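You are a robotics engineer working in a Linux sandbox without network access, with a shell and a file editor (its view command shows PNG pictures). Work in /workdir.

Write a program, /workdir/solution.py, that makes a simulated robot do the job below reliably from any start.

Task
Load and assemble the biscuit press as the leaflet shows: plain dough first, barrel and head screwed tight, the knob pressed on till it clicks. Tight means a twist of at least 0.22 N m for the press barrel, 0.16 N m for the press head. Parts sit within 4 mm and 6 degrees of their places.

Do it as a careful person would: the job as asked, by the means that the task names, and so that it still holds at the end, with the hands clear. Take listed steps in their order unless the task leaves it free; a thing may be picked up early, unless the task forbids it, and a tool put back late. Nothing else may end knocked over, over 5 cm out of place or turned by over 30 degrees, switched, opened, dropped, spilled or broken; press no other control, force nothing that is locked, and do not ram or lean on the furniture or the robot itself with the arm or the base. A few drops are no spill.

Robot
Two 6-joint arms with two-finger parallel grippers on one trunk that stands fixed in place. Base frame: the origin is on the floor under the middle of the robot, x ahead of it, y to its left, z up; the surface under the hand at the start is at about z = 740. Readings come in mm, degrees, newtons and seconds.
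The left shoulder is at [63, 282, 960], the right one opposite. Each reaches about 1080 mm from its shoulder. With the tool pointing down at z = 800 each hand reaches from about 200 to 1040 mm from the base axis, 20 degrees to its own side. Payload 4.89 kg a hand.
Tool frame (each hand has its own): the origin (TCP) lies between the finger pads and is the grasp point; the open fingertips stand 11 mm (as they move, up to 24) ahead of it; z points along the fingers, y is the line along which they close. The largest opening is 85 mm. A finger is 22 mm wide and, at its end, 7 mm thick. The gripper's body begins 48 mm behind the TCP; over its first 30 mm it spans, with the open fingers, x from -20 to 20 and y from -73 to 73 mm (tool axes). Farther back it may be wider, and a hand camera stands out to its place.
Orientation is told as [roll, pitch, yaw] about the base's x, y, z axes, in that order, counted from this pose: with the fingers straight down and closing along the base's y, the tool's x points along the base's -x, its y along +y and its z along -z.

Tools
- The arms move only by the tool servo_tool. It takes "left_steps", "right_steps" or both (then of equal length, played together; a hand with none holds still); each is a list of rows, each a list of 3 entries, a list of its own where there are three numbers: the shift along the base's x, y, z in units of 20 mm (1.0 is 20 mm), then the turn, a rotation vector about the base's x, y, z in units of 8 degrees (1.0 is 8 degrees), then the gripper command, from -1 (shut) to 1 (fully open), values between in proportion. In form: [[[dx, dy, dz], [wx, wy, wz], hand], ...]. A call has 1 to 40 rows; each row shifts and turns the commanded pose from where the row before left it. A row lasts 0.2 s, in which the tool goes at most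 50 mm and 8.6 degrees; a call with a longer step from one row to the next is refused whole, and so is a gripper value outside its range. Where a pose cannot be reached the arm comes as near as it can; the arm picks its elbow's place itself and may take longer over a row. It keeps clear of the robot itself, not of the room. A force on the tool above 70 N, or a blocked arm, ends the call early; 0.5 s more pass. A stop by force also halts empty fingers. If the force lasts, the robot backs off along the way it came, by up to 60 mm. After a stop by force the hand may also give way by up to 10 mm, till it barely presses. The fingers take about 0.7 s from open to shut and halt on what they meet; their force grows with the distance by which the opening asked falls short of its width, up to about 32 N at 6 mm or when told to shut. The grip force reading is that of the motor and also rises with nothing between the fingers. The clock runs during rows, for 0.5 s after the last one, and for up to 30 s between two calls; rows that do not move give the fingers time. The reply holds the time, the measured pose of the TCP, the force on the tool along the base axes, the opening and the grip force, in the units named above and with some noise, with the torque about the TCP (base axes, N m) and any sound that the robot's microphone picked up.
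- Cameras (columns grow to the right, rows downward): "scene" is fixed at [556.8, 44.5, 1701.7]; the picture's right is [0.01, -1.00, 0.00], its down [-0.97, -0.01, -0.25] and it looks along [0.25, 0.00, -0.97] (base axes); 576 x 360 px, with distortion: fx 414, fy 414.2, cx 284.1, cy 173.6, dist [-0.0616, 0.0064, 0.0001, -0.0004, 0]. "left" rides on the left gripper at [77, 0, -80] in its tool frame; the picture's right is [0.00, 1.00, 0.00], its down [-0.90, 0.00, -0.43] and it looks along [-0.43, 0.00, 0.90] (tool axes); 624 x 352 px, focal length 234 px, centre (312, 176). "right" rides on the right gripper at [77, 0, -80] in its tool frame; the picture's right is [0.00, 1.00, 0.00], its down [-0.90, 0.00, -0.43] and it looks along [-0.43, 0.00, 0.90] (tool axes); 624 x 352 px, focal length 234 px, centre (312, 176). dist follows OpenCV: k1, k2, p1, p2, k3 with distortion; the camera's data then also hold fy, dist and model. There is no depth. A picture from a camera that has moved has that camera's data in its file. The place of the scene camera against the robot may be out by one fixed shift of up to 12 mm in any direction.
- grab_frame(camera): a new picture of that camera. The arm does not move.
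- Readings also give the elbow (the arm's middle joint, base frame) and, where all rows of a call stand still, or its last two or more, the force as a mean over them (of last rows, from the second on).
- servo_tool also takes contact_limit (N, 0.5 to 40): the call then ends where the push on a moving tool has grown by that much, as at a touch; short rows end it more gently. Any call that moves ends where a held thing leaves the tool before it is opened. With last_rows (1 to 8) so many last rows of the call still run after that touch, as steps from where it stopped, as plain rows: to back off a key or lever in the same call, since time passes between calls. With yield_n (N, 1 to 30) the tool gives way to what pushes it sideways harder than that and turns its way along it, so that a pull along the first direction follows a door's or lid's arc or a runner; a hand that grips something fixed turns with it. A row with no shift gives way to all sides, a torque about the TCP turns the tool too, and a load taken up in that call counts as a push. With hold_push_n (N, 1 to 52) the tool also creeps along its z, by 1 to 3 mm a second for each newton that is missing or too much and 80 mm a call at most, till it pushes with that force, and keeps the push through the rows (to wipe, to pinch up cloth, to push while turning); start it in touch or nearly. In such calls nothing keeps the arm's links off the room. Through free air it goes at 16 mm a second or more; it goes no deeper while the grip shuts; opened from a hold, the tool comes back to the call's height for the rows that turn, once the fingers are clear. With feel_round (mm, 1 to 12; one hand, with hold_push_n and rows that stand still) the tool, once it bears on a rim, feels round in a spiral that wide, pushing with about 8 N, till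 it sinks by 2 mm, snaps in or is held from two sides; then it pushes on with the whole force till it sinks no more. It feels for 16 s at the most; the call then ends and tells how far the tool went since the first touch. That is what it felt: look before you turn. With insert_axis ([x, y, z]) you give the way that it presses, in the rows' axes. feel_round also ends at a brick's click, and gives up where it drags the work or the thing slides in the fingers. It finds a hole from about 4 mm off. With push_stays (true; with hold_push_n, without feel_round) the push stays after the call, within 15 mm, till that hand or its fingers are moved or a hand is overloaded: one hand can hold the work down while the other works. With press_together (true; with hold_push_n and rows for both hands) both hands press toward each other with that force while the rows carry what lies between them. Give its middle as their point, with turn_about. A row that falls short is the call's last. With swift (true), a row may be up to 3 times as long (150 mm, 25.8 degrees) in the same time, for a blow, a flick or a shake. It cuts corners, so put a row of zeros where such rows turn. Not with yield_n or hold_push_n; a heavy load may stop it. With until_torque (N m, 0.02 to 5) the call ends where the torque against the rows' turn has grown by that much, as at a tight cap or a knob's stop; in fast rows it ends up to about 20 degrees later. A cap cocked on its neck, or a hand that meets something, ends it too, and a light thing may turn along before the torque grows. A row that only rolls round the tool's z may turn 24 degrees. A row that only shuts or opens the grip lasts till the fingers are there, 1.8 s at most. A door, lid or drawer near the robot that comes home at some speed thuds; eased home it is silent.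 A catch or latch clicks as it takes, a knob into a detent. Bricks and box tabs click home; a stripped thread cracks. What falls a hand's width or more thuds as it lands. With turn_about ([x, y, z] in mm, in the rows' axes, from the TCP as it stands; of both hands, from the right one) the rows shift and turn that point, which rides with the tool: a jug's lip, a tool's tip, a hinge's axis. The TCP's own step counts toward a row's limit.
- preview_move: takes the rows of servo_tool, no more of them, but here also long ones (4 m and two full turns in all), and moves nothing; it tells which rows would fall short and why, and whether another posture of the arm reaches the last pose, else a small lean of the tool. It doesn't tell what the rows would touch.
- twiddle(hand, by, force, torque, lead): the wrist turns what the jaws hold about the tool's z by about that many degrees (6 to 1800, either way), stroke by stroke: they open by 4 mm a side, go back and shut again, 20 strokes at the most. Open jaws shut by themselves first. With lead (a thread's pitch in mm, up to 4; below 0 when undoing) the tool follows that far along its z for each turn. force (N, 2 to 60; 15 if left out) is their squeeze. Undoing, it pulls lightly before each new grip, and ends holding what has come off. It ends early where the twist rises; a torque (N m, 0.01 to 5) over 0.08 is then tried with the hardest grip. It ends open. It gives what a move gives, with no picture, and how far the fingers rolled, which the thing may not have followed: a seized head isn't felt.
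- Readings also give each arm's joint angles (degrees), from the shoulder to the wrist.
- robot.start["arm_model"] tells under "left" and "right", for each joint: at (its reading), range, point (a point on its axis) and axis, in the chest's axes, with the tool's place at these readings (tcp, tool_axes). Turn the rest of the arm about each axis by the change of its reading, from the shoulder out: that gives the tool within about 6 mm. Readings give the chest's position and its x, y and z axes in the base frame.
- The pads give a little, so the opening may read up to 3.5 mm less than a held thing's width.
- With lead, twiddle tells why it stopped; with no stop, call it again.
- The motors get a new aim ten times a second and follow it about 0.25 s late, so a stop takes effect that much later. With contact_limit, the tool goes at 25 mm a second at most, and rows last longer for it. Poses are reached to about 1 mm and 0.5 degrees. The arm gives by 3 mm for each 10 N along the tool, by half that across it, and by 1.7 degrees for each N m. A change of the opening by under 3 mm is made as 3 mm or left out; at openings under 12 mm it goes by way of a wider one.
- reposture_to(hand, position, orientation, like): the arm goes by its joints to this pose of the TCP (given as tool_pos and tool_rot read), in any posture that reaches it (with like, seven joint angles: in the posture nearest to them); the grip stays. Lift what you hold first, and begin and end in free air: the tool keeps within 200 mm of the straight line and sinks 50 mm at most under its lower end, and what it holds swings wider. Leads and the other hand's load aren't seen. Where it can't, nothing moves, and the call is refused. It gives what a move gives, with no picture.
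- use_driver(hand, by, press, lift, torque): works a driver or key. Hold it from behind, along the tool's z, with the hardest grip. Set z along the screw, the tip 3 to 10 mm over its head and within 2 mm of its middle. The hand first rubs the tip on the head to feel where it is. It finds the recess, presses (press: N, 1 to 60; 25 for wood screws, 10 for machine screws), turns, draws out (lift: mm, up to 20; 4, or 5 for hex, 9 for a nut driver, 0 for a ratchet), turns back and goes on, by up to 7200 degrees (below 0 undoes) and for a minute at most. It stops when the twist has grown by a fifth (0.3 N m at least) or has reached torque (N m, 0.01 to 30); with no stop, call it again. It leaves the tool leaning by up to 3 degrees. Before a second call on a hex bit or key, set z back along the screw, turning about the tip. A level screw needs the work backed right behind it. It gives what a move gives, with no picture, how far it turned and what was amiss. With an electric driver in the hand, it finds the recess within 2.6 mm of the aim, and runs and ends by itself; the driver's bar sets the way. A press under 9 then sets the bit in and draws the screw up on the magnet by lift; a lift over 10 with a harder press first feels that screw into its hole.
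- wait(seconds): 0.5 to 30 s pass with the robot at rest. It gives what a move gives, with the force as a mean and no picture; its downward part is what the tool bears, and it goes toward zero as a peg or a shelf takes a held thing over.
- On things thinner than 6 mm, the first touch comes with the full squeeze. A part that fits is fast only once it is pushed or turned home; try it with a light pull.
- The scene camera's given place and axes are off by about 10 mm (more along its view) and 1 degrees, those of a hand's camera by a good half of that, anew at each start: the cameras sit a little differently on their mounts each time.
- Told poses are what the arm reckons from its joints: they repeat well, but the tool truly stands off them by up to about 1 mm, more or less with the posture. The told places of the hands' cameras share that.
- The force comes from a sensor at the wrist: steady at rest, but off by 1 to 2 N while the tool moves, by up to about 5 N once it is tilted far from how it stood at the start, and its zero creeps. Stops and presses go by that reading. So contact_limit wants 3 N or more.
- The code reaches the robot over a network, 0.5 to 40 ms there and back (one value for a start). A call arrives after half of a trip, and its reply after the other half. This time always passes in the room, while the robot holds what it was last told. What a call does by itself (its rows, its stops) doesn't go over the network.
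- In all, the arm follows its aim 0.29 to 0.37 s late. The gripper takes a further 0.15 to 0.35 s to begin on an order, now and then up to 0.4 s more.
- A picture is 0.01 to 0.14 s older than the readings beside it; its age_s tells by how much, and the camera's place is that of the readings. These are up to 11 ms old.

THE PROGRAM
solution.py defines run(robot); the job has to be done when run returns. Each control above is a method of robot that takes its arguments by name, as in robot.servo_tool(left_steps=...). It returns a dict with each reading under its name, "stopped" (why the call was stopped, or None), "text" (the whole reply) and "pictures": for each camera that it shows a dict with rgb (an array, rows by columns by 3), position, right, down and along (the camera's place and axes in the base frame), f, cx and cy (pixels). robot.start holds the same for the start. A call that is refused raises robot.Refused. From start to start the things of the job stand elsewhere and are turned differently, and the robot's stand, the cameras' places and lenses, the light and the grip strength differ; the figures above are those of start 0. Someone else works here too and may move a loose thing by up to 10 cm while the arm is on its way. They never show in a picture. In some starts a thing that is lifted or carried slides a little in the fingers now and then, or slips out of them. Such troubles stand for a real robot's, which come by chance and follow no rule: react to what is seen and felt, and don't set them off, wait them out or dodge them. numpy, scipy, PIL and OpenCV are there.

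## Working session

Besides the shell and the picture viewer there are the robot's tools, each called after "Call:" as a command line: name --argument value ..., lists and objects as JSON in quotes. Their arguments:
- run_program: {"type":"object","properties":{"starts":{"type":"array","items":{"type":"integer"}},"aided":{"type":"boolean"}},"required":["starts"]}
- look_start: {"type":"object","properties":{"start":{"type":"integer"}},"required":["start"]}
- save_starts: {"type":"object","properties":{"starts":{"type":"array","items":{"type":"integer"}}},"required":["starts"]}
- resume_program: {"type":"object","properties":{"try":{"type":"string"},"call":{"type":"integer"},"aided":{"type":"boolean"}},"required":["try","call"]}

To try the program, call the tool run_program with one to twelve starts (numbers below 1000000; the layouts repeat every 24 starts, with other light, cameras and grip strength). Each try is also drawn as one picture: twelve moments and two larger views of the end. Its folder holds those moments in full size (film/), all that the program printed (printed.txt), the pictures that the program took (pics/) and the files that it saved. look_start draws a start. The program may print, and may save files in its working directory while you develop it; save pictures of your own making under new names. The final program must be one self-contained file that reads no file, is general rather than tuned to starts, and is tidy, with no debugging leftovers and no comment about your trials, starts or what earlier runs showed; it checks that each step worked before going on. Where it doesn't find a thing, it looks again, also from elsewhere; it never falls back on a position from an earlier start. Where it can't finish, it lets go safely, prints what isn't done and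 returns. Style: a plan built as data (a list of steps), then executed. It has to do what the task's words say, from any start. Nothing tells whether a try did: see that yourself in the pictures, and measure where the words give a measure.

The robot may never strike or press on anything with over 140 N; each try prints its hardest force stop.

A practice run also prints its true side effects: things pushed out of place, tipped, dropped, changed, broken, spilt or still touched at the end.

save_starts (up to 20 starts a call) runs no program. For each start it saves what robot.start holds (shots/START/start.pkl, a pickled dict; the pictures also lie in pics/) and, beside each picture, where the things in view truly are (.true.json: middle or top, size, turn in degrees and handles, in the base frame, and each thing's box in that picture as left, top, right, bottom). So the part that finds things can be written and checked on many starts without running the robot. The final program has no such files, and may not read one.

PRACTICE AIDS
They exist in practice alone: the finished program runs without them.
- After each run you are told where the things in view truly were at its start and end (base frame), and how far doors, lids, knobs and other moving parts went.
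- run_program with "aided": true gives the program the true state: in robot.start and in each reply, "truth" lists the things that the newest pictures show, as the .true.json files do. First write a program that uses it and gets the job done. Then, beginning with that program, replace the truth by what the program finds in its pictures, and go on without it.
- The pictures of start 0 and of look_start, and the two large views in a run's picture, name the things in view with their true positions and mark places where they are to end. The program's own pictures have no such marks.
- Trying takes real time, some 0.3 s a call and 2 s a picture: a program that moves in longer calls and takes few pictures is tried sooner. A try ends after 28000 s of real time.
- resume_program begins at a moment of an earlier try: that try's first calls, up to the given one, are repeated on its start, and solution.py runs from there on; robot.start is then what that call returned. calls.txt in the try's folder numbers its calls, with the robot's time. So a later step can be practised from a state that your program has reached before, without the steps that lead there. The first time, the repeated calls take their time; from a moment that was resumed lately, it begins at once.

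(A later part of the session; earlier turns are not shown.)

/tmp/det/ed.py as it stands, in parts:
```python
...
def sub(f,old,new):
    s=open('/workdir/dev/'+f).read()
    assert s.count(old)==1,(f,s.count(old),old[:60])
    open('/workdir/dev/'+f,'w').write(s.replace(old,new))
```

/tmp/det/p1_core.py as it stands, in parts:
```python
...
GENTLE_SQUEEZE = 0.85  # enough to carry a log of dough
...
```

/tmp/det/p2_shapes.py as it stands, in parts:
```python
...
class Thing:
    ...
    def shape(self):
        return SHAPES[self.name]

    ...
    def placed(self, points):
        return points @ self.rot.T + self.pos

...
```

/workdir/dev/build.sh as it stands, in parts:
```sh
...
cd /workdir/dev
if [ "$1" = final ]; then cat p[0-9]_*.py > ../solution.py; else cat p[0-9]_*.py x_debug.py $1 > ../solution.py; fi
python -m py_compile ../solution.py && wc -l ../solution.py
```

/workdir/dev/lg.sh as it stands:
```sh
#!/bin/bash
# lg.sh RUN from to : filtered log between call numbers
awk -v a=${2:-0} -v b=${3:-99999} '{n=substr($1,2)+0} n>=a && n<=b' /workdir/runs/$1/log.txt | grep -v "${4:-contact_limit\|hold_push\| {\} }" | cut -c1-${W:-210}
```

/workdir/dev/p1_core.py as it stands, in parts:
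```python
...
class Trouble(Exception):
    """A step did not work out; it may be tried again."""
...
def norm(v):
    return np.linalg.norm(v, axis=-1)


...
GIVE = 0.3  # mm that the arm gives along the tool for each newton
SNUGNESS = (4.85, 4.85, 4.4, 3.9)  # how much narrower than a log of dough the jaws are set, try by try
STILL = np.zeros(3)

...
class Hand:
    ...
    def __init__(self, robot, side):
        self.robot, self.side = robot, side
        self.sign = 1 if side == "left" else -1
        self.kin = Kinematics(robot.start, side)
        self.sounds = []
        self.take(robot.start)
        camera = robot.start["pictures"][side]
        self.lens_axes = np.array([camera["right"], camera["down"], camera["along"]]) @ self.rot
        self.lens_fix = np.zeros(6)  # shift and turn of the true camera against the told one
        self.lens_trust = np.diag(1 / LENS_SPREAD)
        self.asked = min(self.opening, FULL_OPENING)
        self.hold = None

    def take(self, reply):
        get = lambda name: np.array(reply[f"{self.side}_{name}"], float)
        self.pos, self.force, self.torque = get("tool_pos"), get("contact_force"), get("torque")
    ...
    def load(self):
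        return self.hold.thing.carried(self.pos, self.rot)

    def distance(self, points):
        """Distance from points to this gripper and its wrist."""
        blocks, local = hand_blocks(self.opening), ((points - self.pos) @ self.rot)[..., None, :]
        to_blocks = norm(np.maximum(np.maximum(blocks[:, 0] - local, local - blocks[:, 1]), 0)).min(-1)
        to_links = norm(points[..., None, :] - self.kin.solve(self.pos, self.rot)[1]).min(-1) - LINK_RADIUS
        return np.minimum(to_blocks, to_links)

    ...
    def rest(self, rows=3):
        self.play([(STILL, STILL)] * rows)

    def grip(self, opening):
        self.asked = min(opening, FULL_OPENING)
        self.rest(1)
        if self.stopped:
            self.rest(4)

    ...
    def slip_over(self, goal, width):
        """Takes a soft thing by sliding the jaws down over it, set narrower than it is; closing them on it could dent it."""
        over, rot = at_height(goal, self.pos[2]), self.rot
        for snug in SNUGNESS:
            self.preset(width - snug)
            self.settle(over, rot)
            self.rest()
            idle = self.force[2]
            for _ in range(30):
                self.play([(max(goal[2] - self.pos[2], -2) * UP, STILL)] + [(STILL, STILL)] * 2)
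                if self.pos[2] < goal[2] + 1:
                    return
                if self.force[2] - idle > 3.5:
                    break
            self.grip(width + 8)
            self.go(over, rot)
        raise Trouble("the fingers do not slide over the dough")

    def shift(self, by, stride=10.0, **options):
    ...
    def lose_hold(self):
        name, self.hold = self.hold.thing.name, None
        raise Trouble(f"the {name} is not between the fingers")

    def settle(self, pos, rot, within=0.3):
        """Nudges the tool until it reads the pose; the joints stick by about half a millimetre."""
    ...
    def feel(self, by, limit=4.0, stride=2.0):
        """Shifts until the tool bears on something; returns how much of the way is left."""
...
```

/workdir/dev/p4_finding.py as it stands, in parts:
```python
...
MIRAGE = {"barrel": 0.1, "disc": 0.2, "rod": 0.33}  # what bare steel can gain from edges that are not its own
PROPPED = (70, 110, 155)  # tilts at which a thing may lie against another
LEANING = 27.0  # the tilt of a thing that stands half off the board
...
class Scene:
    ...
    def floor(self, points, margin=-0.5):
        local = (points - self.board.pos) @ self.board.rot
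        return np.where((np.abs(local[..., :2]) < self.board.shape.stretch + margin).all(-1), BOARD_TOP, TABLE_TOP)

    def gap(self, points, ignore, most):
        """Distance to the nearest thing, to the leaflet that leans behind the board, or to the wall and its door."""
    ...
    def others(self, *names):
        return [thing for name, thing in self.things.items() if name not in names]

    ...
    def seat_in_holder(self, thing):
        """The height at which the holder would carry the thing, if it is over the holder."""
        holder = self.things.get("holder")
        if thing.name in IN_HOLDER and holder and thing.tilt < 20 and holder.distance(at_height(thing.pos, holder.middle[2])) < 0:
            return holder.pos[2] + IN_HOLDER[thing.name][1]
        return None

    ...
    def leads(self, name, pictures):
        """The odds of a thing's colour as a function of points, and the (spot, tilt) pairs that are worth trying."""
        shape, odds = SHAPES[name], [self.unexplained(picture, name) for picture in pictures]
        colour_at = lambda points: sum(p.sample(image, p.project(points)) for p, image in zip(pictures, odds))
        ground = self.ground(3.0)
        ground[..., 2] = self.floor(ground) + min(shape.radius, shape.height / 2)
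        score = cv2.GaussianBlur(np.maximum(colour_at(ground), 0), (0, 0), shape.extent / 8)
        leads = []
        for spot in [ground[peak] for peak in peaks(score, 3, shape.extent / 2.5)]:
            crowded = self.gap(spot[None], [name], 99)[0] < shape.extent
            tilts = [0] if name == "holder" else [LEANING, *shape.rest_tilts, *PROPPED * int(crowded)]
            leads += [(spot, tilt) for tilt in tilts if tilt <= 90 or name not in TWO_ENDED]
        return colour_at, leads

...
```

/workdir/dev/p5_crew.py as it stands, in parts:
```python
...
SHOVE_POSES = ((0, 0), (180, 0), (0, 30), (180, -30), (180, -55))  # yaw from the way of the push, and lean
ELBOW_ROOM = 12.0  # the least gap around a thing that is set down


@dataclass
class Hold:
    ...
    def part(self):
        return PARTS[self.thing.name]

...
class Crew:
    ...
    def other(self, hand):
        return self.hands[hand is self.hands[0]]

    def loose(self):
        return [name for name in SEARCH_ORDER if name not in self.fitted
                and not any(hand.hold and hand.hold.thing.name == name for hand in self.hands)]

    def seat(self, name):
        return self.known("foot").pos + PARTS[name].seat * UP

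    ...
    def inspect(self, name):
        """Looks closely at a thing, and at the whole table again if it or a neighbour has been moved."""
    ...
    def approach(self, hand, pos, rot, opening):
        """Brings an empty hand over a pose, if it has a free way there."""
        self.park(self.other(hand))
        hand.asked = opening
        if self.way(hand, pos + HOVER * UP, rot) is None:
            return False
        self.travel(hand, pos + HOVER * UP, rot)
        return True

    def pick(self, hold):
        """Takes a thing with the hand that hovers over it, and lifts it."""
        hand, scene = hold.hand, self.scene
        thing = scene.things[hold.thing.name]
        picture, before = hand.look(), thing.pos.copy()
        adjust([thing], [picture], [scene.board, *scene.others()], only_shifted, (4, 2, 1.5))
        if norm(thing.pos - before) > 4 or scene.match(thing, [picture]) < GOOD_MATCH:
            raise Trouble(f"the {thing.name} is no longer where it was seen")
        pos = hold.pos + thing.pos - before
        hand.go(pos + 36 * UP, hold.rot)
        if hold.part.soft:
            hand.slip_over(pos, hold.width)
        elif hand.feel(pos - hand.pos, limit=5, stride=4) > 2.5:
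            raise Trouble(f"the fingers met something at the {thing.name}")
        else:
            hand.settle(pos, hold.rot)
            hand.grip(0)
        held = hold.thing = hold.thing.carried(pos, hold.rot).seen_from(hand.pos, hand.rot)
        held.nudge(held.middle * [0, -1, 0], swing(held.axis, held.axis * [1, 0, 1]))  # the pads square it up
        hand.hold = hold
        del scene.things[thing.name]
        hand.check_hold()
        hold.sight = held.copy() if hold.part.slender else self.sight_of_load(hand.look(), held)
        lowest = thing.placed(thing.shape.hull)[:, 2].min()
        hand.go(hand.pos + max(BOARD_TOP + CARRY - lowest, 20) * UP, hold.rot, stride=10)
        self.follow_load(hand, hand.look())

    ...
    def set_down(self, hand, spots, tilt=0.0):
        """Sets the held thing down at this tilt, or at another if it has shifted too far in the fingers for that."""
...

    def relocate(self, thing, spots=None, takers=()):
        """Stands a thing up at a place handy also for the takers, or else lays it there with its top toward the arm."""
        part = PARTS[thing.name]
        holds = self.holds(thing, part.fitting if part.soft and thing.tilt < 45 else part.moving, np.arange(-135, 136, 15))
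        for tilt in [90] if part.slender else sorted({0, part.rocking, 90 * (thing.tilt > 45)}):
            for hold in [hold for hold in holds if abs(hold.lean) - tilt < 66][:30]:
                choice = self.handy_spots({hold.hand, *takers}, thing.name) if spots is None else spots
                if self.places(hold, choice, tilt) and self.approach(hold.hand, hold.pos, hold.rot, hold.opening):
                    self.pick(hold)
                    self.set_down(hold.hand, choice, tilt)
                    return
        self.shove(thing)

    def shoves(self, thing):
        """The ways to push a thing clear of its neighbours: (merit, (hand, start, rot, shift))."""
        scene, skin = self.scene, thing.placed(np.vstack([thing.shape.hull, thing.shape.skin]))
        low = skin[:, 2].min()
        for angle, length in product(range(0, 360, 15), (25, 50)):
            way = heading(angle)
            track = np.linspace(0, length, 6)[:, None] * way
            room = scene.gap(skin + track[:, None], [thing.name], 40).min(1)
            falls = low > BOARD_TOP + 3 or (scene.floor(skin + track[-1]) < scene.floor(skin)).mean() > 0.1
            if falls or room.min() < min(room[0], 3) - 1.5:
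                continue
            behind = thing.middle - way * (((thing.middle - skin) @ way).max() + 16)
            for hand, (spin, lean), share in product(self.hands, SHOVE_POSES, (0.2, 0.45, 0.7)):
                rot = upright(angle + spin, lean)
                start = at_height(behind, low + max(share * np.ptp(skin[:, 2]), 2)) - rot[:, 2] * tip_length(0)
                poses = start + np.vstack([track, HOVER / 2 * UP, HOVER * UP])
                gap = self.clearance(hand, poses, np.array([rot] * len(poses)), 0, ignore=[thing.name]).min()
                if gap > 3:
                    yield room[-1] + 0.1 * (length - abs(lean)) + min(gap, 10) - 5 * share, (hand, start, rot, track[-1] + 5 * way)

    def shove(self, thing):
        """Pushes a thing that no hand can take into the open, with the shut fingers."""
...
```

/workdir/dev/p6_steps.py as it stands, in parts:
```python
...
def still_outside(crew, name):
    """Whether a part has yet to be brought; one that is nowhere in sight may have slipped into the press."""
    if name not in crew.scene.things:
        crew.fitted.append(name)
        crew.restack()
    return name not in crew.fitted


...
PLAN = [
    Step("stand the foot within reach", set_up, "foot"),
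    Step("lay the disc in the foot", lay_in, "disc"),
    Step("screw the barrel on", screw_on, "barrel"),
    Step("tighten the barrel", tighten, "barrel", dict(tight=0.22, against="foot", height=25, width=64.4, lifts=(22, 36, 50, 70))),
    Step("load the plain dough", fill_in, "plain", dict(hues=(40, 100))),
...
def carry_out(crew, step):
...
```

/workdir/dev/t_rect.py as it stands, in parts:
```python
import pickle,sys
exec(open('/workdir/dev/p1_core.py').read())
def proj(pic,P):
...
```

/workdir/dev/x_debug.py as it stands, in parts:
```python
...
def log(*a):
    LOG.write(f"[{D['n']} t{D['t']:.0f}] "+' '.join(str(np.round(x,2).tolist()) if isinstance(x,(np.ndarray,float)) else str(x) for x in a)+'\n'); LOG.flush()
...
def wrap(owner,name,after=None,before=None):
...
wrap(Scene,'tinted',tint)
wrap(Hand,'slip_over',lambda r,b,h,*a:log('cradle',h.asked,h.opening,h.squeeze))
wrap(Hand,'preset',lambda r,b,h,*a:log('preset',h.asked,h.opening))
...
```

```bash
cd /workdir && cat dev/p2_shapes.py | head -160; cat dev/x_stress.py
```

```text
# ---------------------------------------------------------------------------------- the things

class Shape:
    """A solid of revolution about z, or with a stretch a block with rounded corners.

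    The profile lists (radius, height) corners: along the underside outward, up, and back in.
    """
    CELL, MARGIN, FACETS = 0.25, 50.0, 48

    def __init__(self, colour, profile, stretch=(0.0, 0.0), pitch=3.0):
        self.colour, self.profile, self.stretch = colour, np.array(profile, float), np.array(stretch)
        self.radius, self.height = self.profile.max(0)
        self.extent = math.hypot(self.radius + norm(self.stretch), self.height / 2)
        self.build_field()
        self.build_edges(pitch)
        self.build_skin()
        hull = cv2.convexHull(np.float32([*self.profile, (0, 0), (0, self.height)]))[:, 0]
        self.rest_tilts = [0.0] + [math.degrees(math.atan2(dz, dr)) for dr, dz in np.roll(hull, -1, 0) - hull
                                   if dz > 8] + [180.0]

    def build_field(self):
        size = ((self.profile.max(0) + 2 * self.MARGIN) / self.CELL).astype(int)
        solid = np.zeros(size[::-1], np.uint8)
        for half in (self.profile, self.profile * [-1, 1]):
            cv2.fillPoly(solid, [np.round((half + self.MARGIN) / self.CELL).astype(np.int32)], 1)
        away = lambda mask: cv2.distanceTransform(mask, cv2.DIST_L2, cv2.DIST_MASK_PRECISE)
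        self.field = (away(1 - solid) - away(solid)) * self.CELL

    def build_edges(self, pitch):
        """Samples every edge of a mesh, with its direction and the normals of its two faces."""
        def circle(offset):
            angle = (np.arange(self.FACETS) + offset) * 2 * np.pi / self.FACETS
            return np.stack([np.cos(angle), np.sin(angle)], -1)

        def spin(section, ring, stretch):
            flat = section[:, None, :1] * ring + np.sign(ring) * stretch
            return np.concatenate([flat, np.broadcast_to(section[:, None, 1:], flat.shape[:2] + (1,))], -1)

        self.rings = spin(self.profile, circle(0.5), self.stretch)
        faces = spin(unit(np.roll(self.profile, -1, 0) - self.profile)[:, ::-1] * [1, -1], circle(1), 0)
        start = np.concatenate([self.rings, self.rings]).reshape(-1, 3)
        span = np.concatenate([np.roll(self.rings, -1, 1), np.roll(self.rings, -1, 0)]).reshape(-1, 3) - start
        sides = np.stack([np.concatenate([faces, faces]),
                          np.concatenate([np.roll(faces, 1, 0), np.roll(faces, 1, 1)])], -2).reshape(-1, 2, 3)
        radius = self.profile[:, 0]
        real = np.repeat(np.r_[radius > 0, np.abs(faces[:, 0, 2]) < 0.99] & np.r_[radius >= 0, radius > 0], self.FACETS)
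        count = np.ceil(norm(span) / pitch).astype(int) * real
        edge = np.repeat(np.arange(len(count)), count)
        share = np.concatenate([(np.arange(n) + 0.5) / n for n in count if n])
        self.points = start[edge] + share[:, None] * span[edge]
        self.spans, self.sides = span[edge] / count[edge, None], sides[edge]
        convex = (np.cross(self.sides[:, 1], self.sides[:, 0]) * self.spans).sum(-1) < 0
        self.crease = convex & ((self.sides[:, 0] * self.sides[:, 1]).sum(-1) < 0.6)

    def build_skin(self, count=120):
        """A few points spread evenly over the surface."""
        following = np.roll(self.profile, -1, 0)
        girth = self.profile[:, 0] + following[:, 0] + self.stretch.sum()
        area = np.r_[0, np.cumsum(norm(following - self.profile) * girth)]
        share = np.linspace(0, area[-1], count + 2)[1:-1]
        radius, z = (np.interp(share, area, np.r_[values, values[0]]) for values in self.profile.T)
        ring = np.stack([np.cos(2.4 * np.arange(count)), np.sin(2.4 * np.arange(count))], -1)
        self.hull = self.rings[:, ::3].reshape(-1, 3)
        self.skin = np.c_[ring * radius[:, None] + np.clip(1.3 * ring, -1, 1) * self.stretch, z]

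    def distance(self, points):
        """Signed distance of points in the shape's own frame."""
        flat = np.abs(points[..., :2]) - self.stretch if self.stretch.any() else points[..., :2]
        radius = norm(np.maximum(flat, 0)) if self.stretch.any() else norm(flat)
        cells = (np.stack([points[..., 2], radius], -1) + self.MARGIN) / self.CELL + 0.5
        inside = np.clip(cells, 0, np.array(self.field.shape) - 1)
        return self.field[inside[..., 0].astype(int), inside[..., 1].astype(int)] + norm(cells - inside) * self.CELL


DOUGH = [(0, 0), (18.4, 0), (19.4, 1), (20, 9), (20, 26), (19.4, 34), (18.4, 35), (0, 35)]
SHAPES = {
    "foot": Shape("copper", [(28, 0), (46, 0), (46, 3), (33.3, 14), (32.2, 17), (32.2, 27), (26.3, 27),
                             (25, 24.5), (25, 16), (18.7, 15.5), (18.7, 14.9)]),
    "disc": Shape("steel", [(0, 0), (24.6, 0), (24.6, 2), (0, 2)]),
    "barrel": Shape("steel", [(22, 0), (24.4, 0), (24.4, 100), (22, 100)]),
    "plain": Shape("yellow", DOUGH),
    "cocoa": Shape("brown", DOUGH),
    "piston": Shape("white", [(0, 0), (21, 0), (21, 10), (11, 10), (11, 26), (7, 26), (5.6, 23), (5.6, 12), (0, 12)]),
    "head": Shape("copper", [(25, 0), (29.8, 0), (29.8, 13.5), (28.4, 16), (11, 16), (11, 26), (6.6, 26),
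                             (5.6, 24), (5.6, 10), (25, 10)]),
    "rod": Shape("steel", [(0, 0), (3, 0), (5, 3), (5, 107.5), (3.5, 110), (0, 110)]),
    "knob": Shape("black", [(0, 0), (11.5, 0), (11.5, 3), (17.5, 9.5), (17.5, 18.5), (15.3, 21.7), (3, 25), (0, 25)]),
    "holder": Shape("tan", [(0, 0), (1, 0), (1, 30), (0, 30)], stretch=(64, 24)),
    "board": Shape("green", [(0, 0), (1, 0), (1, 12), (0, 12)], stretch=(162.8, 296.7), pitch=8),
}
TABLE_TOP = 740.0
BOARD_TOP = TABLE_TOP + SHAPES["board"].height


@dataclass(eq=False)
class Thing:
    name: str
    pos: np.ndarray  # the middle of its underside
    rot: np.ndarray = field(default_factory=lambda: np.eye(3))

    @property
    def shape(self):
        return SHAPES[self.name]

    @property
    def axis(self):
        return self.rot[:, 2]

    @property
    def middle(self):
        return self.pos + self.axis * self.shape.height / 2

    @property
    def tilt(self):
        return angle_between(self.axis, UP)

    def copy(self):
        return Thing(self.name, self.pos.copy(), self.rot.copy())

    def placed(self, points):
        return points @ self.rot.T + self.pos

    def carried(self, pos, rot):
        """The thing as it stands when the frame that it is given in has this pose."""
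        return Thing(self.name, rot @ self.pos + pos, rot @ self.rot)

    def seen_from(self, pos, rot):
        return Thing(self.name, (self.pos - pos) @ rot, rot.T @ self.rot)

    def distance(self, points):
        return self.shape.distance((points - self.pos) @ self.rot)

    def nudge(self, shift, spin=(0, 0, 0)):
        middle = self.middle + shift
        self.rot = turn(spin) @ self.rot
        self.pos = middle - self.axis * self.shape.height / 2

    def flip(self):
        self.nudge(STILL, 180 * self.rot[:, 0])

    def hides(self, points, eye, margin):
        """Which points it hides from the eye."""
        ray = unit(eye - points)
        along = ((self.middle - points) * ray).sum(-1)
        room = self.shape.extent ** 2 - ((self.middle - points) ** 2).sum(-1) + along ** 2
        half = np.sqrt(np.maximum(room, 0))
        top = self.placed(self.shape.rings)[..., 2].max()
        first, last = np.maximum(along - half, 1.5), np.minimum(along + half, (top - points[:, 2]) / np.maximum(ray[:, 2], 0.01))
        near = np.flatnonzero((room > 0) & (last > first))
        depth = np.linspace(first[near], last[near], 48).T
        hidden = np.zeros(len(points), bool)
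        hidden[near] = self.distance(points[near, None] + depth[..., None] * ray[near, None]).min(-1, initial=9) < margin
        return hidden

# stress harness: the test itself opens the fingers once per part somewhere along the carry
_go=Hand.go; ST=dict(rng=None,left={},done=set())
def go_(h,pos,rot,stride=25.0):
    if ST['rng'] is None: ST['rng']=np.random.default_rng(int(abs(h.robot.start['left_tool_pos'][0]*977+h.robot.start['right_tool_pos'][1]*131+h.robot.start['pictures']['left']['rgb'].sum())))
    rng=ST['rng']
    if h.hold and h.hold.thing.name not in ST['done'] and not D.get('calm'):
        n=h.hold.thing.name
        left=ST['left'].setdefault(n,rng.uniform(20,420) if rng.random()<STRESS.get(n,0.5) else 1e9)
        d=norm(pos-h.pos)
        if d>left:
            path=h.route((h.pos,h.rot),(pos,rot),8); k=max(1,int((len(path[0])-1)*left/d)); _go(h,path[0][k],path[1][k],stride)
            ST['done'].add(n); a=h.asked; log('## DROP',n,h.load.middle,round(h.load.tilt)); h.grip(h.hold.width+10); h.rest(3); h.grip(a); h.rest(3); h.check_hold()
        ST['left'][n]=left-d
    _go(h,pos,rot,stride)
Hand.go=go_
wrap(G,'free_hands',lambda *a:D.update(calm=False),lambda c:D.update(calm=True))
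STRESS=dict(disc=0.8,rod=0.8,foot=0.3)
```

```bash
cd /workdir && W=230 dev/lg.sh 069_start140 640 900 "contact_limit\|hold_push" | head -70; grep -n GENTLE_SQUEEZE runs/057_start20/solution.py
```

```text
[641 t906]   load plain pic 92 seen-exp [0.0, 0.0, 0.0] [0.0, -0.0, -0.0] true-exp [-1.14, -0.83, -0.18] 0 col 0.93 sq 1.6
[641 t906] picked w 36.0 in hand [7.37, -0.0, 39.8] [-0.27, 0.0, -0.96]
[643 t909] ## DROP plain [752.15, 93.63, 833.71] 0
[651 t918] !! TROUBLE <run_path>.Trouble: the plain is not between the fingers
[655 t923] survey
[697 t980] search knob [94] 10 [861.0, -314.0, 756.0] err [-0.7, -3.1, -1.6] tilt 57.7/90 m=0.66 1.8s
[697 t980] search rod [94] 10 MISSING 12.3s
[706 t1026] search plain [104] 2 [774.0, 130.0, 772.0] err [-0.9, 0.7, 0.5] tilt 90.2/93 m=1.03 0.4s
[708 t1031] pick plain left [766.08, 119.16, 783.18] yaw 53 slant 45 lean -45.0 open 56.6 cost 47.71
[747 t1076] preset 35.15 34.6
[782 t1115] preset 35.55 35.3
[813 t1148] preset 36.2 36.0
[848 t1187] preset 36.5 36.0
[871 t1212] !! TROUBLE <run_path>.Trouble: the fingers do not slide over the dough
[875 t1217] survey
87:GENTLE_SQUEEZE = 0.85  # enough to carry a log of dough
247:            if np.mean(squeezes[2:]) > GENTLE_SQUEEZE:
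```

```bash
cd /workdir && ls runs | tail -8; for r in $(ls runs | grep "^07"); do echo $r; grep trace runs/$r/log.txt | cut -c1-900 | head -6; done
```

```text
069_start137
069_start138
069_start139
069_start140
069_start141
069_start142
069_start143
070_start140
070_start140
[769 t1070] trace 819:34.6/0.1/2.1,1.3 819:34.6/0.1/1.2,1.5 819:34.6/0.1/1.3,1.5 819:34.6/0.0/1.4,1.6 820:34.6/0.0/1.7,1.6 819:34.6/0.0/1.8,2.1 818:34.6/0.1/1.7,1.9 819:34.6/0.2/1.3,1.6 819:34.6/0.0/1.5,1.5 819:34.6/0.2/1.3,1.8 817:34.6/0.1/0.9,1.7 815:34.6/0.0/0.8,1.6 813:34.6/0.1/1.5,1.8 811:34.6/0.0/1.8,1.7 809:34.6/0.0/1.9,1.8 807:34.6/0.0/1.5,1.8 805:34.6/0.0/1.5,1.6 803:35.3/0.4/1.4,3.1 802:35.6/1.5/1.6,4.3 800:36.0/2.5/2.0,6.4 799:48.5/0.1/1.5,2.0 819:48.5/0.1/1.4,1.0
[795 t1098] trace 819:35.6/0.1/1.6,1.3 819:35.6/0.1/1.5,1.2 819:35.6/0.0/1.5,1.2 819:35.6/0.0/1.8,1.3 820:35.6/0.0/0.8,1.4 819:35.6/0.0/2.0,1.5 819:35.6/0.2/2.0,1.4 819:35.6/0.1/1.6,2.2 819:35.6/0.0/1.6,1.7 819:35.6/0.0/1.6,1.7 817:35.6/0.0/1.1,1.8 815:35.6/0.0/1.5,1.4 814:35.6/0.1/1.2,1.2 812:35.6/0.1/1.6,2.2 810:35.6/0.1/1.3,1.4 808:35.6/0.0/1.9,1.9 805:35.6/0.1/1.7,1.6 804:35.6/0.4/1.5,1.9 802:35.6/0.0/1.0,2.5 800:36.3/1.7/2.1,4.7 799:37.0/2.8/1.6,6.4 800:49.2/0.0/1.4,2.0 817:49.2/0.0/1.8,1.7
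[819 t1126] trace 819:36.0/0.0/1.9,1.4 820:36.0/0.0/1.8,1.6 819:36.0/0.1/1.7,1.4 819:36.0/0.1/1.8,1.5 819:36.0/0.1/0.8,1.7 819:36.0/0.0/0.5,1.6 817:36.0/0.1/1.4,2.1 815:36.0/0.0/1.1,2.4 813:36.0/0.1/1.2,1.6 811:36.0/0.0/1.0,1.5 809:36.0/0.0/1.5,2.2 807:36.0/0.0/1.5,2.1 805:36.0/0.1/1.0,1.5 803:36.0/0.3/1.2,2.0 801:36.3/0.3/2.0,1.6 800:37.0/1.7/1.6,3.7 798:37.3/1.9/1.5,4.8 797:37.6/2.4/1.5,6.2 799:48.5/0.0/1.7,1.3 815:48.5/0.0/1.0,1.6 819:48.5/0.1/1.4,1.7
[838 t1148] trace 819:36.3/0.0/1.2,2.1 819:36.3/0.0/1.3,1.9 817:36.3/0.0/1.3,1.8 815:36.3/0.0/1.0,1.8 813:36.3/0.0/1.8,1.9 811:36.3/0.0/2.1,1.5 809:36.3/0.0/1.4,1.4 807:36.3/0.0/1.6,1.9 805:36.3/0.0/1.2,1.9 804:36.3/0.0/1.8,1.9 802:37.0/0.1/1.2,1.8 800:37.0/0.8/1.3,2.5 798:37.6/1.5/1.5,4.2 797:38.0/2.5/1.2,5.7 795:48.5/0.1/1.7,1.5 820:48.5/0.0/2.2,1.4
```

```bash
cd /workdir && cat dev/t_off.py dev/ed.py dev/pics.py; for r in 068_start12{0,1,2,3,4,5,6,7,8,9} 068_start13{0,1}; do echo -n "$r: "; grep -c preset runs/$r/log.txt; done; python - <<'E'
import json,glob
for s in range(24):
    for f in sorted(glob.glob(f'shots/{s}/pics/*scene*.true.json'))[:1]:
        t=json.load(open(f)); t=t.get('things',t) if isinstance(t,dict) else t
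        print(s,[(o['name'].split()[-1] if 'dough' not in o['name'] else o['name'][:5],[round(c) for c in o['centre']],o.get('tilt')) for o in t if o.get('tilt',0)>4 and 'door' not in o['name'] and 'leaflet' not in o['name'] and 'barrel' not in o['name']])
E
```

```text
"""re-runs searches of a run offline: t_off.py RUN name k0 n"""
from pics import *
def again(run,name,k0,n):
    P=pickle.load(open(glob.glob(f'/workdir/runs/{run}*/pics.pkl')[0],'rb')); last=P[min(k0+n,len(P)-1)]
    pics=[revive(dict(e,fix=[x for x in P[:k0+n+12] if x['side']==e['side']][-1]['fix'],white={}))[0] for e in P[k0:k0+n]]; sc=revive(last)[1]; sc.things.pop(name,None)
    t0=time.time(); sc.search(name,pics,0); t=sc.things.get(name); o=P[k0+n-1]['truth'].get(NAMES[name])
    print(run,name,k0,n,t and (t.middle.round().tolist(),round(t.tilt),round(azimuth(t.axis)),round(sc.match(t,pics),2)),'true',o and (o['centre'],o['tilt']),f'{time.time()-t0:.1f}s')
if __name__=='__main__':
    a=sys.argv[1:]
    for i in range(0,len(a),4): again(a[i],a[i+1],int(a[i+2]),int(a[i+3]))
"""usage: from ed import sub; sub(file, old, new)"""
def sub(f,old,new):
    s=open('/workdir/dev/'+f).read()
    assert s.count(old)==1,(f,s.count(old),old[:60])
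    open('/workdir/dev/'+f,'w').write(s.replace(old,new))
"""pics.py RUN k[:name] ... -> v.png with the believed edges drawn (name: crop around that thing)"""
from lib import *
import pickle
def load_run(run):
    return pickle.load(open(glob.glob(f'/workdir/runs/{run}*/pics.pkl')[0],'rb'))
def revive(e):
    h=types.SimpleNamespace(side=e['side'],pos=e['pos'],opening=e['opening'],lens_axes=e['lens_axes'],lens_fix=e['fix'])
    p=Picture(dict(rgb=cv2.imdecode(e['rgb'],1),f=e['f'],cx=e['cx'],cy=e['cy'],right=e['axes'][0],down=e['axes'][1],along=e['axes'][2]),h)
    sc=Scene(Thing('board',*e['board'])); sc.white=e['white']; sc.things={k:Thing(k,*v) for k,v in e['things'].items()}
    held=e['hold'] and Thing(*e['hold']).carried(p.tool_pos,p.tool_rot)
    return p,sc,held
if __name__=='__main__':
    ims=[]; args=sys.argv[1:]
    for a in args:
        if '_' in a: P=load_run(a); continue
        k,*n=a.split(':'); p,sc,held=revive(P[int(k)]); T=sc.others()+([held] if held else [])
        if n:
            t=[t for t in T if t.name==n[0]][0]; im=crop(p,draw(p,T,T,2),t,int(n[1]) if len(n)>1 else 78,2); im=cv2.resize(im,(312,312))
        else: im=cv2.resize(draw(p,T,T,2),(624,352),interpolation=cv2.INTER_AREA)
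        im=np.ascontiguousarray(im); cv2.putText(im,k,(4,14),0,0.5,(255,255,0)); ims.append(im)
    sheet(ims,4 if n else 2)
068_start120: 2
068_start121: 3
068_start122: 2
068_start123: 3
068_start124: 2
068_start125: 3
068_start126: 2
068_start127: 2
068_start128: 2
068_start129: 2
068_start130: 2
068_start131: 2
0 []
1 []
2 []
3 []
4 [('knob', [763, -269, 758], 90)]
5 []
6 []
7 []
8 []
9 [('knob', [826, -318, 752], 180)]
10 []
11 []
12 []
13 []
14 []
15 []
16 [('cocoa', [885, -299, 759], 93), ('piston', [757, -266, 760], 27)]
17 []
18 []
19 [('piston', [751, -317, 760], 27)]
20 [('cocoa', [737, -300, 764], 27), ('knob', [862, -311, 758], 90)]
21 []
22 []
23 []
```

```bash
cd /workdir && W=200 dev/lg.sh 069_start136 0 9999 "contact_limit\|hold_push\| {} \|press pic\|load \|touch" | grep -n "cocoa\|TROUBLE\|DROP\|== end" | head -40
```

```text
8:[142 t213] == end stand the foot within reach True cpu 55s [0.48, -3.27, -2.04, 0.12, 0.31, -0.04] [-4.51, 4.44, 2.82, 0.27, 0.25, 0.15]
12:[197 t288] == end lay the disc in the foot True cpu 2s
18:[268 t406] == end screw the barrel on True cpu 3s
22:[297 t458] == end tighten the barrel True cpu 0s
28:[358 t533] ## DROP plain [695.93, -26.98, 917.49] 0
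29:[365 t541] !! TROUBLE <run_path>.Trouble: the plain is not between the fingers
38:[486 t729] search cocoa [68] 2 [884.0, -299.0, 760.0] err [-0.7, 0.3, 0.7] tilt 89.9/93 m=0.80 0.4s
39:[488 t736] pick cocoa right [884.6, -311.9, 771.43] yaw -89 slant 45 lean 45.0 open 56.6 cost 48.19
43:[535 t790] ## DROP cocoa [701.68, -295.27, 810.04] 0
44:[543 t799] !! TROUBLE <run_path>.Trouble: the cocoa is not between the fingers
46:[600 t907] search cocoa [84] 2 [702.0, -269.0, 765.0] err [-0.3, -0.5, -0.3] tilt 32.6/60 m=0.48 2.4s
47:[602 t914] pick cocoa right [706.83, -276.83, 785.73] yaw -55 slant 18 lean 15.0 open 56.6 cost 46.91
53:[724 t1058] !! TROUBLE <run_path>.Trouble: the cocoa is not between the fingers
55:[771 t1122] search cocoa [89] 10 MISSING 3.8s
56:[771 t1122] search cocoa [89] 10 MISSING 4.0s
57:[790 t1171] search cocoa [89] 15 MISSING 5.9s
58:[815 t1207] search cocoa [89] 21 MISSING 8.7s
60:[824 t1224] !! TROUBLE <run_path>.Trouble: the cocoa is not in the press
62:[872 t1287] search cocoa [112] 10 MISSING 3.5s
63:[872 t1287] search cocoa [112] 10 MISSING 3.9s
64:[890 t1335] search cocoa [112] 15 MISSING 7.2s
65:[915 t1373] search cocoa [112] 21 MISSING 8.5s
67:[923 t1388] !! TROUBLE <run_path>.Trouble: the cocoa is not in the press
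69:[971 t1452] search cocoa [135] 10 MISSING 3.6s
70:[971 t1452] search cocoa [135] 10 MISSING 3.9s
71:[989 t1500] search cocoa [135] 15 MISSING 5.8s
72:[1014 t1538] search cocoa [135] 21 MISSING 8.8s
74:[1022 t1556] !! TROUBLE <run_path>.Trouble: the cocoa is not in the press
76:[1069 t1618] search cocoa [158] 10 MISSING 3.8s
77:[1069 t1618] search cocoa [158] 10 MISSING 4.0s
78:[1088 t1668] search cocoa [158] 15 MISSING 6.2s
79:[1114 t1708] search cocoa [158] 21 MISSING 7.6s
81:[1122 t1722] !! TROUBLE <run_path>.Trouble: the cocoa is not in the press
83:[1170 t1785] search cocoa [181] 10 MISSING 3.3s
84:[1170 t1785] search cocoa [181] 10 MISSING 3.9s
85:[1189 t1835] search cocoa [181] 15 MISSING 6.2s
86:[1215 t1874] search cocoa [181] 21 MISSING 8.2s
88:[1223 t1889] !! TROUBLE <run_path>.Trouble: the cocoa is not in the press
90:[1270 t1951] search cocoa [204] 10 MISSING 3.8s
91:[1270 t1951] search cocoa [204] 10 MISSING 4.0s
```

```bash
cd /workdir/dev && python - <<'E'
from ed import sub
# 1: lying dough
sub('p1_core.py','SNUGNESS = (4.85, 4.85, 4.4, 3.9)  # how much narrower than a log of dough the jaws are set, try by try\n',
 'SNUGNESS = (4.85, 4.85, 4.4)  # how much narrower than a log of dough the jaws are set, try by try\nGENTLE_SQUEEZE = 0.85  # enough to carry a log of dough\n')
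sub('p1_core.py','''        """Takes a soft thing by sliding the jaws down over it, set narrower than it is; closing them on it could dent it."""
''','''        """Slides the jaws down over a soft thing, set narrower than it is, which is the gentlest grip; tells whether they slid."""
''')
sub('p1_core.py','''                if self.pos[2] < goal[2] + 1:
                    return
''','''                if self.pos[2] < goal[2] + 1:
                    return True
''')
sub('p1_core.py','''        raise Trouble("the fingers do not slide over the dough")
''','''        return False

    def cradle(self, width):
        """Closes on a soft thing in small steps, and no further than it takes to carry it."""
        for final in width - np.array([3.9, 4.5, 5.1]):
            for opening in (final + 6.6, final + 3.3, final):
                self.grip(opening)
            squeezes = []
            for _ in range(10):
                self.rest(1)
                squeezes.append(self.squeeze)
            if np.mean(squeezes[2:]) > GENTLE_SQUEEZE:
                return
''')
sub('p5_crew.py','''        if hold.part.soft:
            hand.slip_over(pos, hold.width)
        elif hand.feel(pos - hand.pos, limit=5, stride=4) > 2.5:
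            raise Trouble(f"the fingers met something at the {thing.name}")
        else:
            hand.settle(pos, hold.rot)
            hand.grip(0)
''','''        if not (hold.part.soft and thing.tilt < 45 and hand.slip_over(pos, hold.width)):
            if hand.feel(pos - hand.pos, limit=5, stride=4) > 2.5:
                raise Trouble(f"the fingers met something at the {thing.name}")
            hand.settle(pos, hold.rot)
            if hold.part.soft:
                hand.cradle(hold.width)
            else:
                hand.grip(0)
''')
# 2: steep lean at the board's edge
sub('p4_finding.py','''            crowded = self.gap(spot[None], [name], 99)[0] < shape.extent
            tilts = [0] if name == "holder" else [LEANING, *shape.rest_tilts, *PROPPED * int(crowded)]
''','''            propped = self.gap(spot[None], [name], 99)[0] < shape.extent or self.floor(spot, shape.extent) > self.floor(spot, -shape.extent)
            tilts = [0] if name == "holder" else [LEANING, *shape.rest_tilts, *PROPPED * int(propped)]
''')
sub('p4_finding.py','# tilts at which a thing may lie against another','# tilts at which a thing may lie against another, or against the board\'s edge')
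# 3: neighbours in the way
sub('p5_crew.py','''    def relocate(self, thing, spots=None, takers=()):
        """Stands a thing up at a place handy also for the takers, or else lays it there with its top toward the arm."""
''','''    def move(self, thing, spots=None, takers=()):
        """Stands a thing up at a place handy also for the takers, or lays it there with its top toward the arm, if it can."""
''')
sub('p5_crew.py','''                    self.set_down(hold.hand, choice, tilt)
                    return
        self.shove(thing)
''','''                    self.set_down(hold.hand, choice, tilt)
                    return True
        return False

    def relocate(self, thing, spots=None, takers=()):
        """Moves a thing; if no hand gets at it, moves a part that crowds it instead, or else pushes it into the open."""
        if self.move(thing, spots, takers):
            return
        gaps = {other.name: other.distance(thing.placed(thing.shape.hull)).min() for other in self.scene.others(thing.name, "foot", "holder")
                if other.name in self.loose() and self.scene.seat_in_holder(other) is None}
        if not any(self.move(self.inspect(name)) for name in sorted(gaps, key=gaps.get) if gaps[name] < CROWDING):
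            self.shove(thing)
''')
sub('p5_crew.py','ELBOW_ROOM = 12.0  # the least gap around a thing that is set down\n','ELBOW_ROOM = 12.0  # the least gap around a thing that is set down\nCROWDING = 40.0  # the gap under which a neighbour can be in the way of a hand\n')
sub('p5_crew.py','max(share * np.ptp(skin[:, 2]), 2)','max(share * np.ptp(skin[:, 2]), 0.8)')
# 5: lost over the press
sub('p1_core.py','''        self.hold = None

    def take''','''        self.hold = None
        self.losses = {}  # where it has lost things

    def take''')
sub('p1_core.py','''        name, self.hold = self.hold.thing.name, None
        raise Trouble(f"the {name} is not between the fingers")
''','''        load, self.hold = self.load, None
        self.losses[load.name] = load.pos
        raise Trouble(f"the {load.name} is not between the fingers")
''')
sub('p6_steps.py','''    """Whether a part has yet to be brought; one that is nowhere in sight may have slipped into the press."""
    if name not in crew.scene.things:
''','''    """Whether a part has yet to be brought; one that is nowhere in sight, or was lost over the press, may be in there."""
    losses = [hand.losses.pop(name) for hand in crew.hands if name in hand.losses]
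    if name not in crew.scene.things or any(norm((pos - crew.seat(name))[:2]) < 25 for pos in losses):
''')
sub('x_debug.py',"wrap(Hand,'slip_over',lambda r,b,h,*a:log('cradle',h.asked,h.opening,h.squeeze))","wrap(Hand,'slip_over',lambda r,b,h,*a:log('wedge',r,h.asked,h.opening,h.squeeze))\nwrap(Hand,'cradle',lambda r,b,h,*a:log('cradle',h.asked,h.opening,h.squeeze))\nwrap(Crew,'shove',None,lambda c,t:log('shove',t.name))")
E
python t_off.py 069_start136 cocoa 84 2 069_start136 cocoa 74 10 069_start136 cocoa 68 2
cat > /tmp/e2.py <<'E'
def go(c):
    for s in PLAN[4:6]:
        if not carry_out(c,s): break
        print('done',s.words)
E
python res.py 069_start140 697 4 /tmp/e2.py
```

```text
069_start136 cocoa 84 2 ([701.0, -269.0, 765.0], 61, 89, np.float64(1.07)) true ([702.0, -269.0, 765.0], 60) 0.4s
069_start136 cocoa 74 10 ([701.0, -269.0, 765.0], 57, 90, np.float64(1.04)) true ([702.0, -269.0, 765.0], 60) 1.8s
069_start136 cocoa 68 2 ([884.0, -299.0, 760.0], 90, -89, np.float64(0.8)) true ([885.0, -299.0, 759.0], 93) 0.4s
2067 ../solution.py
```

Call:
resume_program --try "069_start140" --call 697 --aided true

```text
start 140: the program ran to its end; ended at 1474 s after 423 calls; force stops 0; side effects: none; picture: runs/071_start140/film.png
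truly, at the start (base frame, mm): biscuit press foot middle [817.0, -40.0, 765.0], turned -4.0 degrees; star disc middle [887.0, 208.0, 793.0], turned -89.0 degrees; plain dough log middle [810.0, 252.0, 769.0], turned -127.0 degrees; cocoa dough log middle [737.0, -300.0, 764.0], turned -55.0 degrees; press piston middle [977.0, -111.0, 765.0], turned -82.0 degrees; press rod middle [888.0, 138.0, 813.0], turned -89.0 degrees; press barrel middle [851.0, 67.0, 776.0], turned 78.0 degrees; press head middle [729.0, 69.0, 765.0], turned -46.0 degrees; press knob middle [862.0, -311.0, 758.0], turned -5.0 degrees; door lever middle [539.0, 622.0, 1021.0], turned to -0.0 degrees (shut 0.0, open 40.0); beech holder middle [887.0, 178.0, 772.0], turned -89.0 degrees
truly, at the end (base frame, mm): biscuit press foot middle [752.0, -36.0, 765.0], turned -10.0 degrees; plain dough log middle [752.0, -36.0, 788.0], turned 61.0 degrees; cocoa dough log middle [752.0, -37.0, 823.0], turned -47.0 degrees; press piston middle [977.0, -111.0, 765.0], turned -82.0 degrees; press rod middle [888.0, 138.0, 813.0], turned -89.0 degrees; press barrel middle [752.0, -36.0, 820.0], turned 25.0 degrees; press head middle [729.0, 69.0, 765.0], turned -46.0 degrees; press knob middle [862.0, -311.0, 758.0], turned -5.0 degrees; green prep board middle [850.0, 17.0, 746.0], turned -89.0 degrees; beech holder middle [888.0, 178.0, 772.0], turned -89.0 degrees; door lever middle [539.0, 622.0, 1021.0], turned to -0.0 degrees (shut 0.0, open 40.0); biscuit press leaflet middle [1154.0, 38.0, 873.0], turned -85.0 degrees; door middle [250.0, 622.0, 999.0], turned to 0.0 degrees (shut 0.0, open 100.0)
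truly, parts that move: door lever turns from 0 (shut) to 40 (open) degrees: -0 at the start, -0 to -0 on the way, -0 at the end; door turns from 0 (shut) to 100 (open) degrees: 0 at the start, 0 to 0 on the way, 0 at the end
done load the plain dough
done load the cocoa dough
```

```bash
cd /workdir && W=200 dev/lg.sh 071_start140 0 9999 "contact_limit\|hold_push\| {} \|press pic\|touch" | head -50; cd dev; W=170 ./lg.sh 069_start134 0 9999 "contact_limit\|hold_push\| {} \|press pic\|touch\|load " | sed -n 1,40p | grep -n "disc\|survey" | head; W=170 ./lg.sh 069_start138 0 9999 "contact_limit\|hold_push\| {} \|press pic\|touch\|load " | grep "disc\|survey" | head -8;  W=170 ./lg.sh 069_start142 0 9999 "contact_limit\|hold_push\| {} \|press pic\|touch\|load " | grep "disc\|survey" | head -8
```

```text
[706 t996] search plain [0] 2 [774.0, 129.0, 772.0] err [-1.0, 0.5, 0.7] tilt 90.2/93 m=0.98 0.4s
[708 t1001] pick plain left [765.99, 118.91, 783.35] yaw 53 slant 45 lean -45.0 open 56.6 cost 47.69
[734 t1025] cradle 36.7 37.3 1.1
[739 t1028]   load plain pic 4 seen-exp [0.64, 0.21, 4.86] [0.03, -1.07, 0.03] true-exp [6.26, 0.26, 5.87] 119 col 0.7 sq 1.1
[739 t1028] picked w 37.3 in hand [-12.47, 0.2, 34.31] [0.72, 0.0, -0.69]
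[743 t1033]   load plain pic 5 seen-exp [0.0, 0.0, 0.0] [0.0, -0.0, -0.0] true-exp [5.2, -0.13, 1.1] 152 col 0.98 sq 1.0
[749 t1042] set down plain [759.95, 168.21, 751.0] 0.18
[753 t1049]   truth moved plain dough log [758.0, 163.0, 812.0] [758.0, 167.0, 769.0] 180
[756 t1055] search plain [6] 2 [758.0, 167.0, 770.0] err [-0.5, -0.0, 0.5] tilt 0.0/180 m=1.06 0.4s
[758 t1058] pick plain left [753.49, 166.95, 792.0] yaw 0 slant 16 lean 16.0 open 56.6 cost 17.28
[797 t1104] preset 35.15 34.6
[857 t1174] preset 35.15 34.6
[884 t1203] preset 36.2 35.6
[903 t1224] wedge False 48.6 48.5 0.0
[926 t1246] cradle 36.7 37.3 1.2
[931 t1249]   load plain pic 10 seen-exp [0.0, 0.0, 0.0] [0.0, -0.0, -0.0] true-exp [-1.18, -0.7, 0.81] 179 col 0.91 sq 1.6
[931 t1249] picked w 37.3 in hand [7.53, -0.0, 39.99] [-0.28, 0.0, -0.96]
[936 t1255]   load plain pic 11 seen-exp [0.0, 0.0, 0.0] [0.0, -0.0, -0.0] true-exp [-0.67, -0.11, 0.11] 179 col 0.91 sq 1.4
[954 t1274]   truth moved plain dough log [752.0, -37.0, 917.0] [752.0, -36.0, 788.0] 180
[954 t1274] tint pic 12 (40, 100) True [0.17, 0.12, 0.06] 0.23 57
[954 t1274] == end load the plain dough True cpu 3s
[964 t1292] search cocoa [13] 2 [736.0, -302.0, 763.0] err [-0.6, -1.6, -0.6] tilt 24.8/26 m=0.95 0.4s
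[966 t1297] pick cocoa right [735.66, -307.81, 785.4] yaw -74 slant 11 lean 15.0 open 56.6 cost 17.54
[1005 t1343] preset 35.15 34.6
[1033 t1374] wedge True 35.15 35.6 1.7
[1038 t1378]   load cocoa pic 17 seen-exp [-0.47, -0.13, 0.8] [0.03, -2.76, -0.01] true-exp [0.2, 1.65, -0.41] 25 col 0.84 sq 1.1
[1038 t1378] picked w 35.6 in hand [5.69, -0.14, 41.52] [-0.21, 0.0, -0.98]
[1042 t1382]   load cocoa pic 18 seen-exp [0.0, 0.0, 0.0] [0.0, -0.0, -0.0] true-exp [0.16, 1.81, -1.35] 3 col 0.87 sq 2.1
[1047 t1390] set down cocoa [765.74, -179.86, 751.1] 0.28
[1051 t1394]   truth moved cocoa dough log [766.0, -179.0, 811.0] [767.0, -178.0, 769.0] 0
[1055 t1400] search cocoa [19] 2 [766.0, -180.0, 769.0] err [-0.5, -1.7, 0.5] tilt 0.0/0 m=1.05 0.4s
[1057 t1406] pick cocoa right [762.48, -179.69, 791.99] yaw 0 slant 16 lean 16.0 open 56.6 cost 17.34
[1072 t1422] preset 35.55 35.3
[1092 t1446] wedge True 35.55 36.0 1.3
[1097 t1449]   load cocoa pic 23 seen-exp [-0.59, -0.16, 0.87] [0.02, -2.6, -0.01] true-exp [-1.32, 0.39, -0.25] 0 col 0.88 sq 1.3
[1097 t1449] picked w 36.0 in hand [5.49, -0.16, 41.24] [-0.23, 0.0, -0.97]
[1102 t1455]   load cocoa pic 24 seen-exp [0.0, 0.0, 0.0] [0.0, -0.0, -0.0] true-exp [-0.37, 0.95, -0.93] 3 col 0.87 sq 1.5
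[1120 t1474]   truth moved cocoa dough log [752.0, -35.0, 919.0] [752.0, -37.0, 823.0] 0
[1120 t1474] tint pic 25 (-10, 40) True [0.03, 0.02, 0.02] 0.21 10
[1120 t1474] == end load the cocoa dough True cpu 3s
1:[0 t0] survey
10:[160 t232] search disc [34] 2 [840.0, 270.0, 793.0] err [0.3, 0.1, 0.0] tilt 0.0/0 m=0.91 0.5s
11:[163 t238] pick disc left [840.34, 270.15, 808.75] yaw 30 slant 0 lean 0.0 open 65.2 cost 1.71
13:[184 t259] ## DROP disc [794.97, 110.26, 912.71] 0
14:[188 t264] !! TROUBLE <run_path>.Trouble: the disc is not between the fingers
15:[192 t269] survey
16:[198 t276]   truth moved star disc [840.0, 270.0, 814.0] [796.0, 110.0, 753.0] 0
17:[245 t353] search disc [49] 2 [795.0, 110.0, 753.0] err [-0.5, 0.1, 0.0] tilt 0.0/0 m=1.12 0.4s
18:[245 t353] !! TROUBLE <run_path>.Trouble: there is no way to take the disc
19:[249 t360] survey
[0 t0] survey
[121 t202] survey
[353 t504] search disc [75] 2 [867.0, 275.0, 793.0] err [-0.1, 0.2, 0.0] tilt 0.0/0 m=1.12 0.3s
[356 t510] pick disc left [866.93, 275.23, 808.74] yaw 30 slant 0 lean 0.0 open 65.2 cost 1.71
[370 t525] ## DROP disc [841.32, 200.66, 913.1] 0
[374 t531] !! TROUBLE <run_path>.Trouble: the disc is not between the fingers
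[378 t536] survey
[384 t542]   truth moved star disc [866.0, 275.0, 814.0] [812.0, 197.0, 753.0] 180
[0 t0] survey
[162 t245] search disc [34] 2 [855.0, 317.0, 793.0] err [-0.4, 0.2, -0.0] tilt 0.0/0 m=0.98 0.5s
[165 t250] pick disc left [854.6, 317.2, 808.73] yaw 30 slant 0 lean 0.0 open 65.2 cost 1.7
[181 t267] ## DROP disc [851.97, 301.7, 912.09] 1
[185 t273] !! TROUBLE <run_path>.Trouble: the disc is not between the fingers
[189 t278] survey
[195 t285]   truth moved star disc [855.0, 318.0, 813.0] [863.0, 277.0, 783.0] 0
[231 t337] search disc [39] 10 MISSING 5.3s
```

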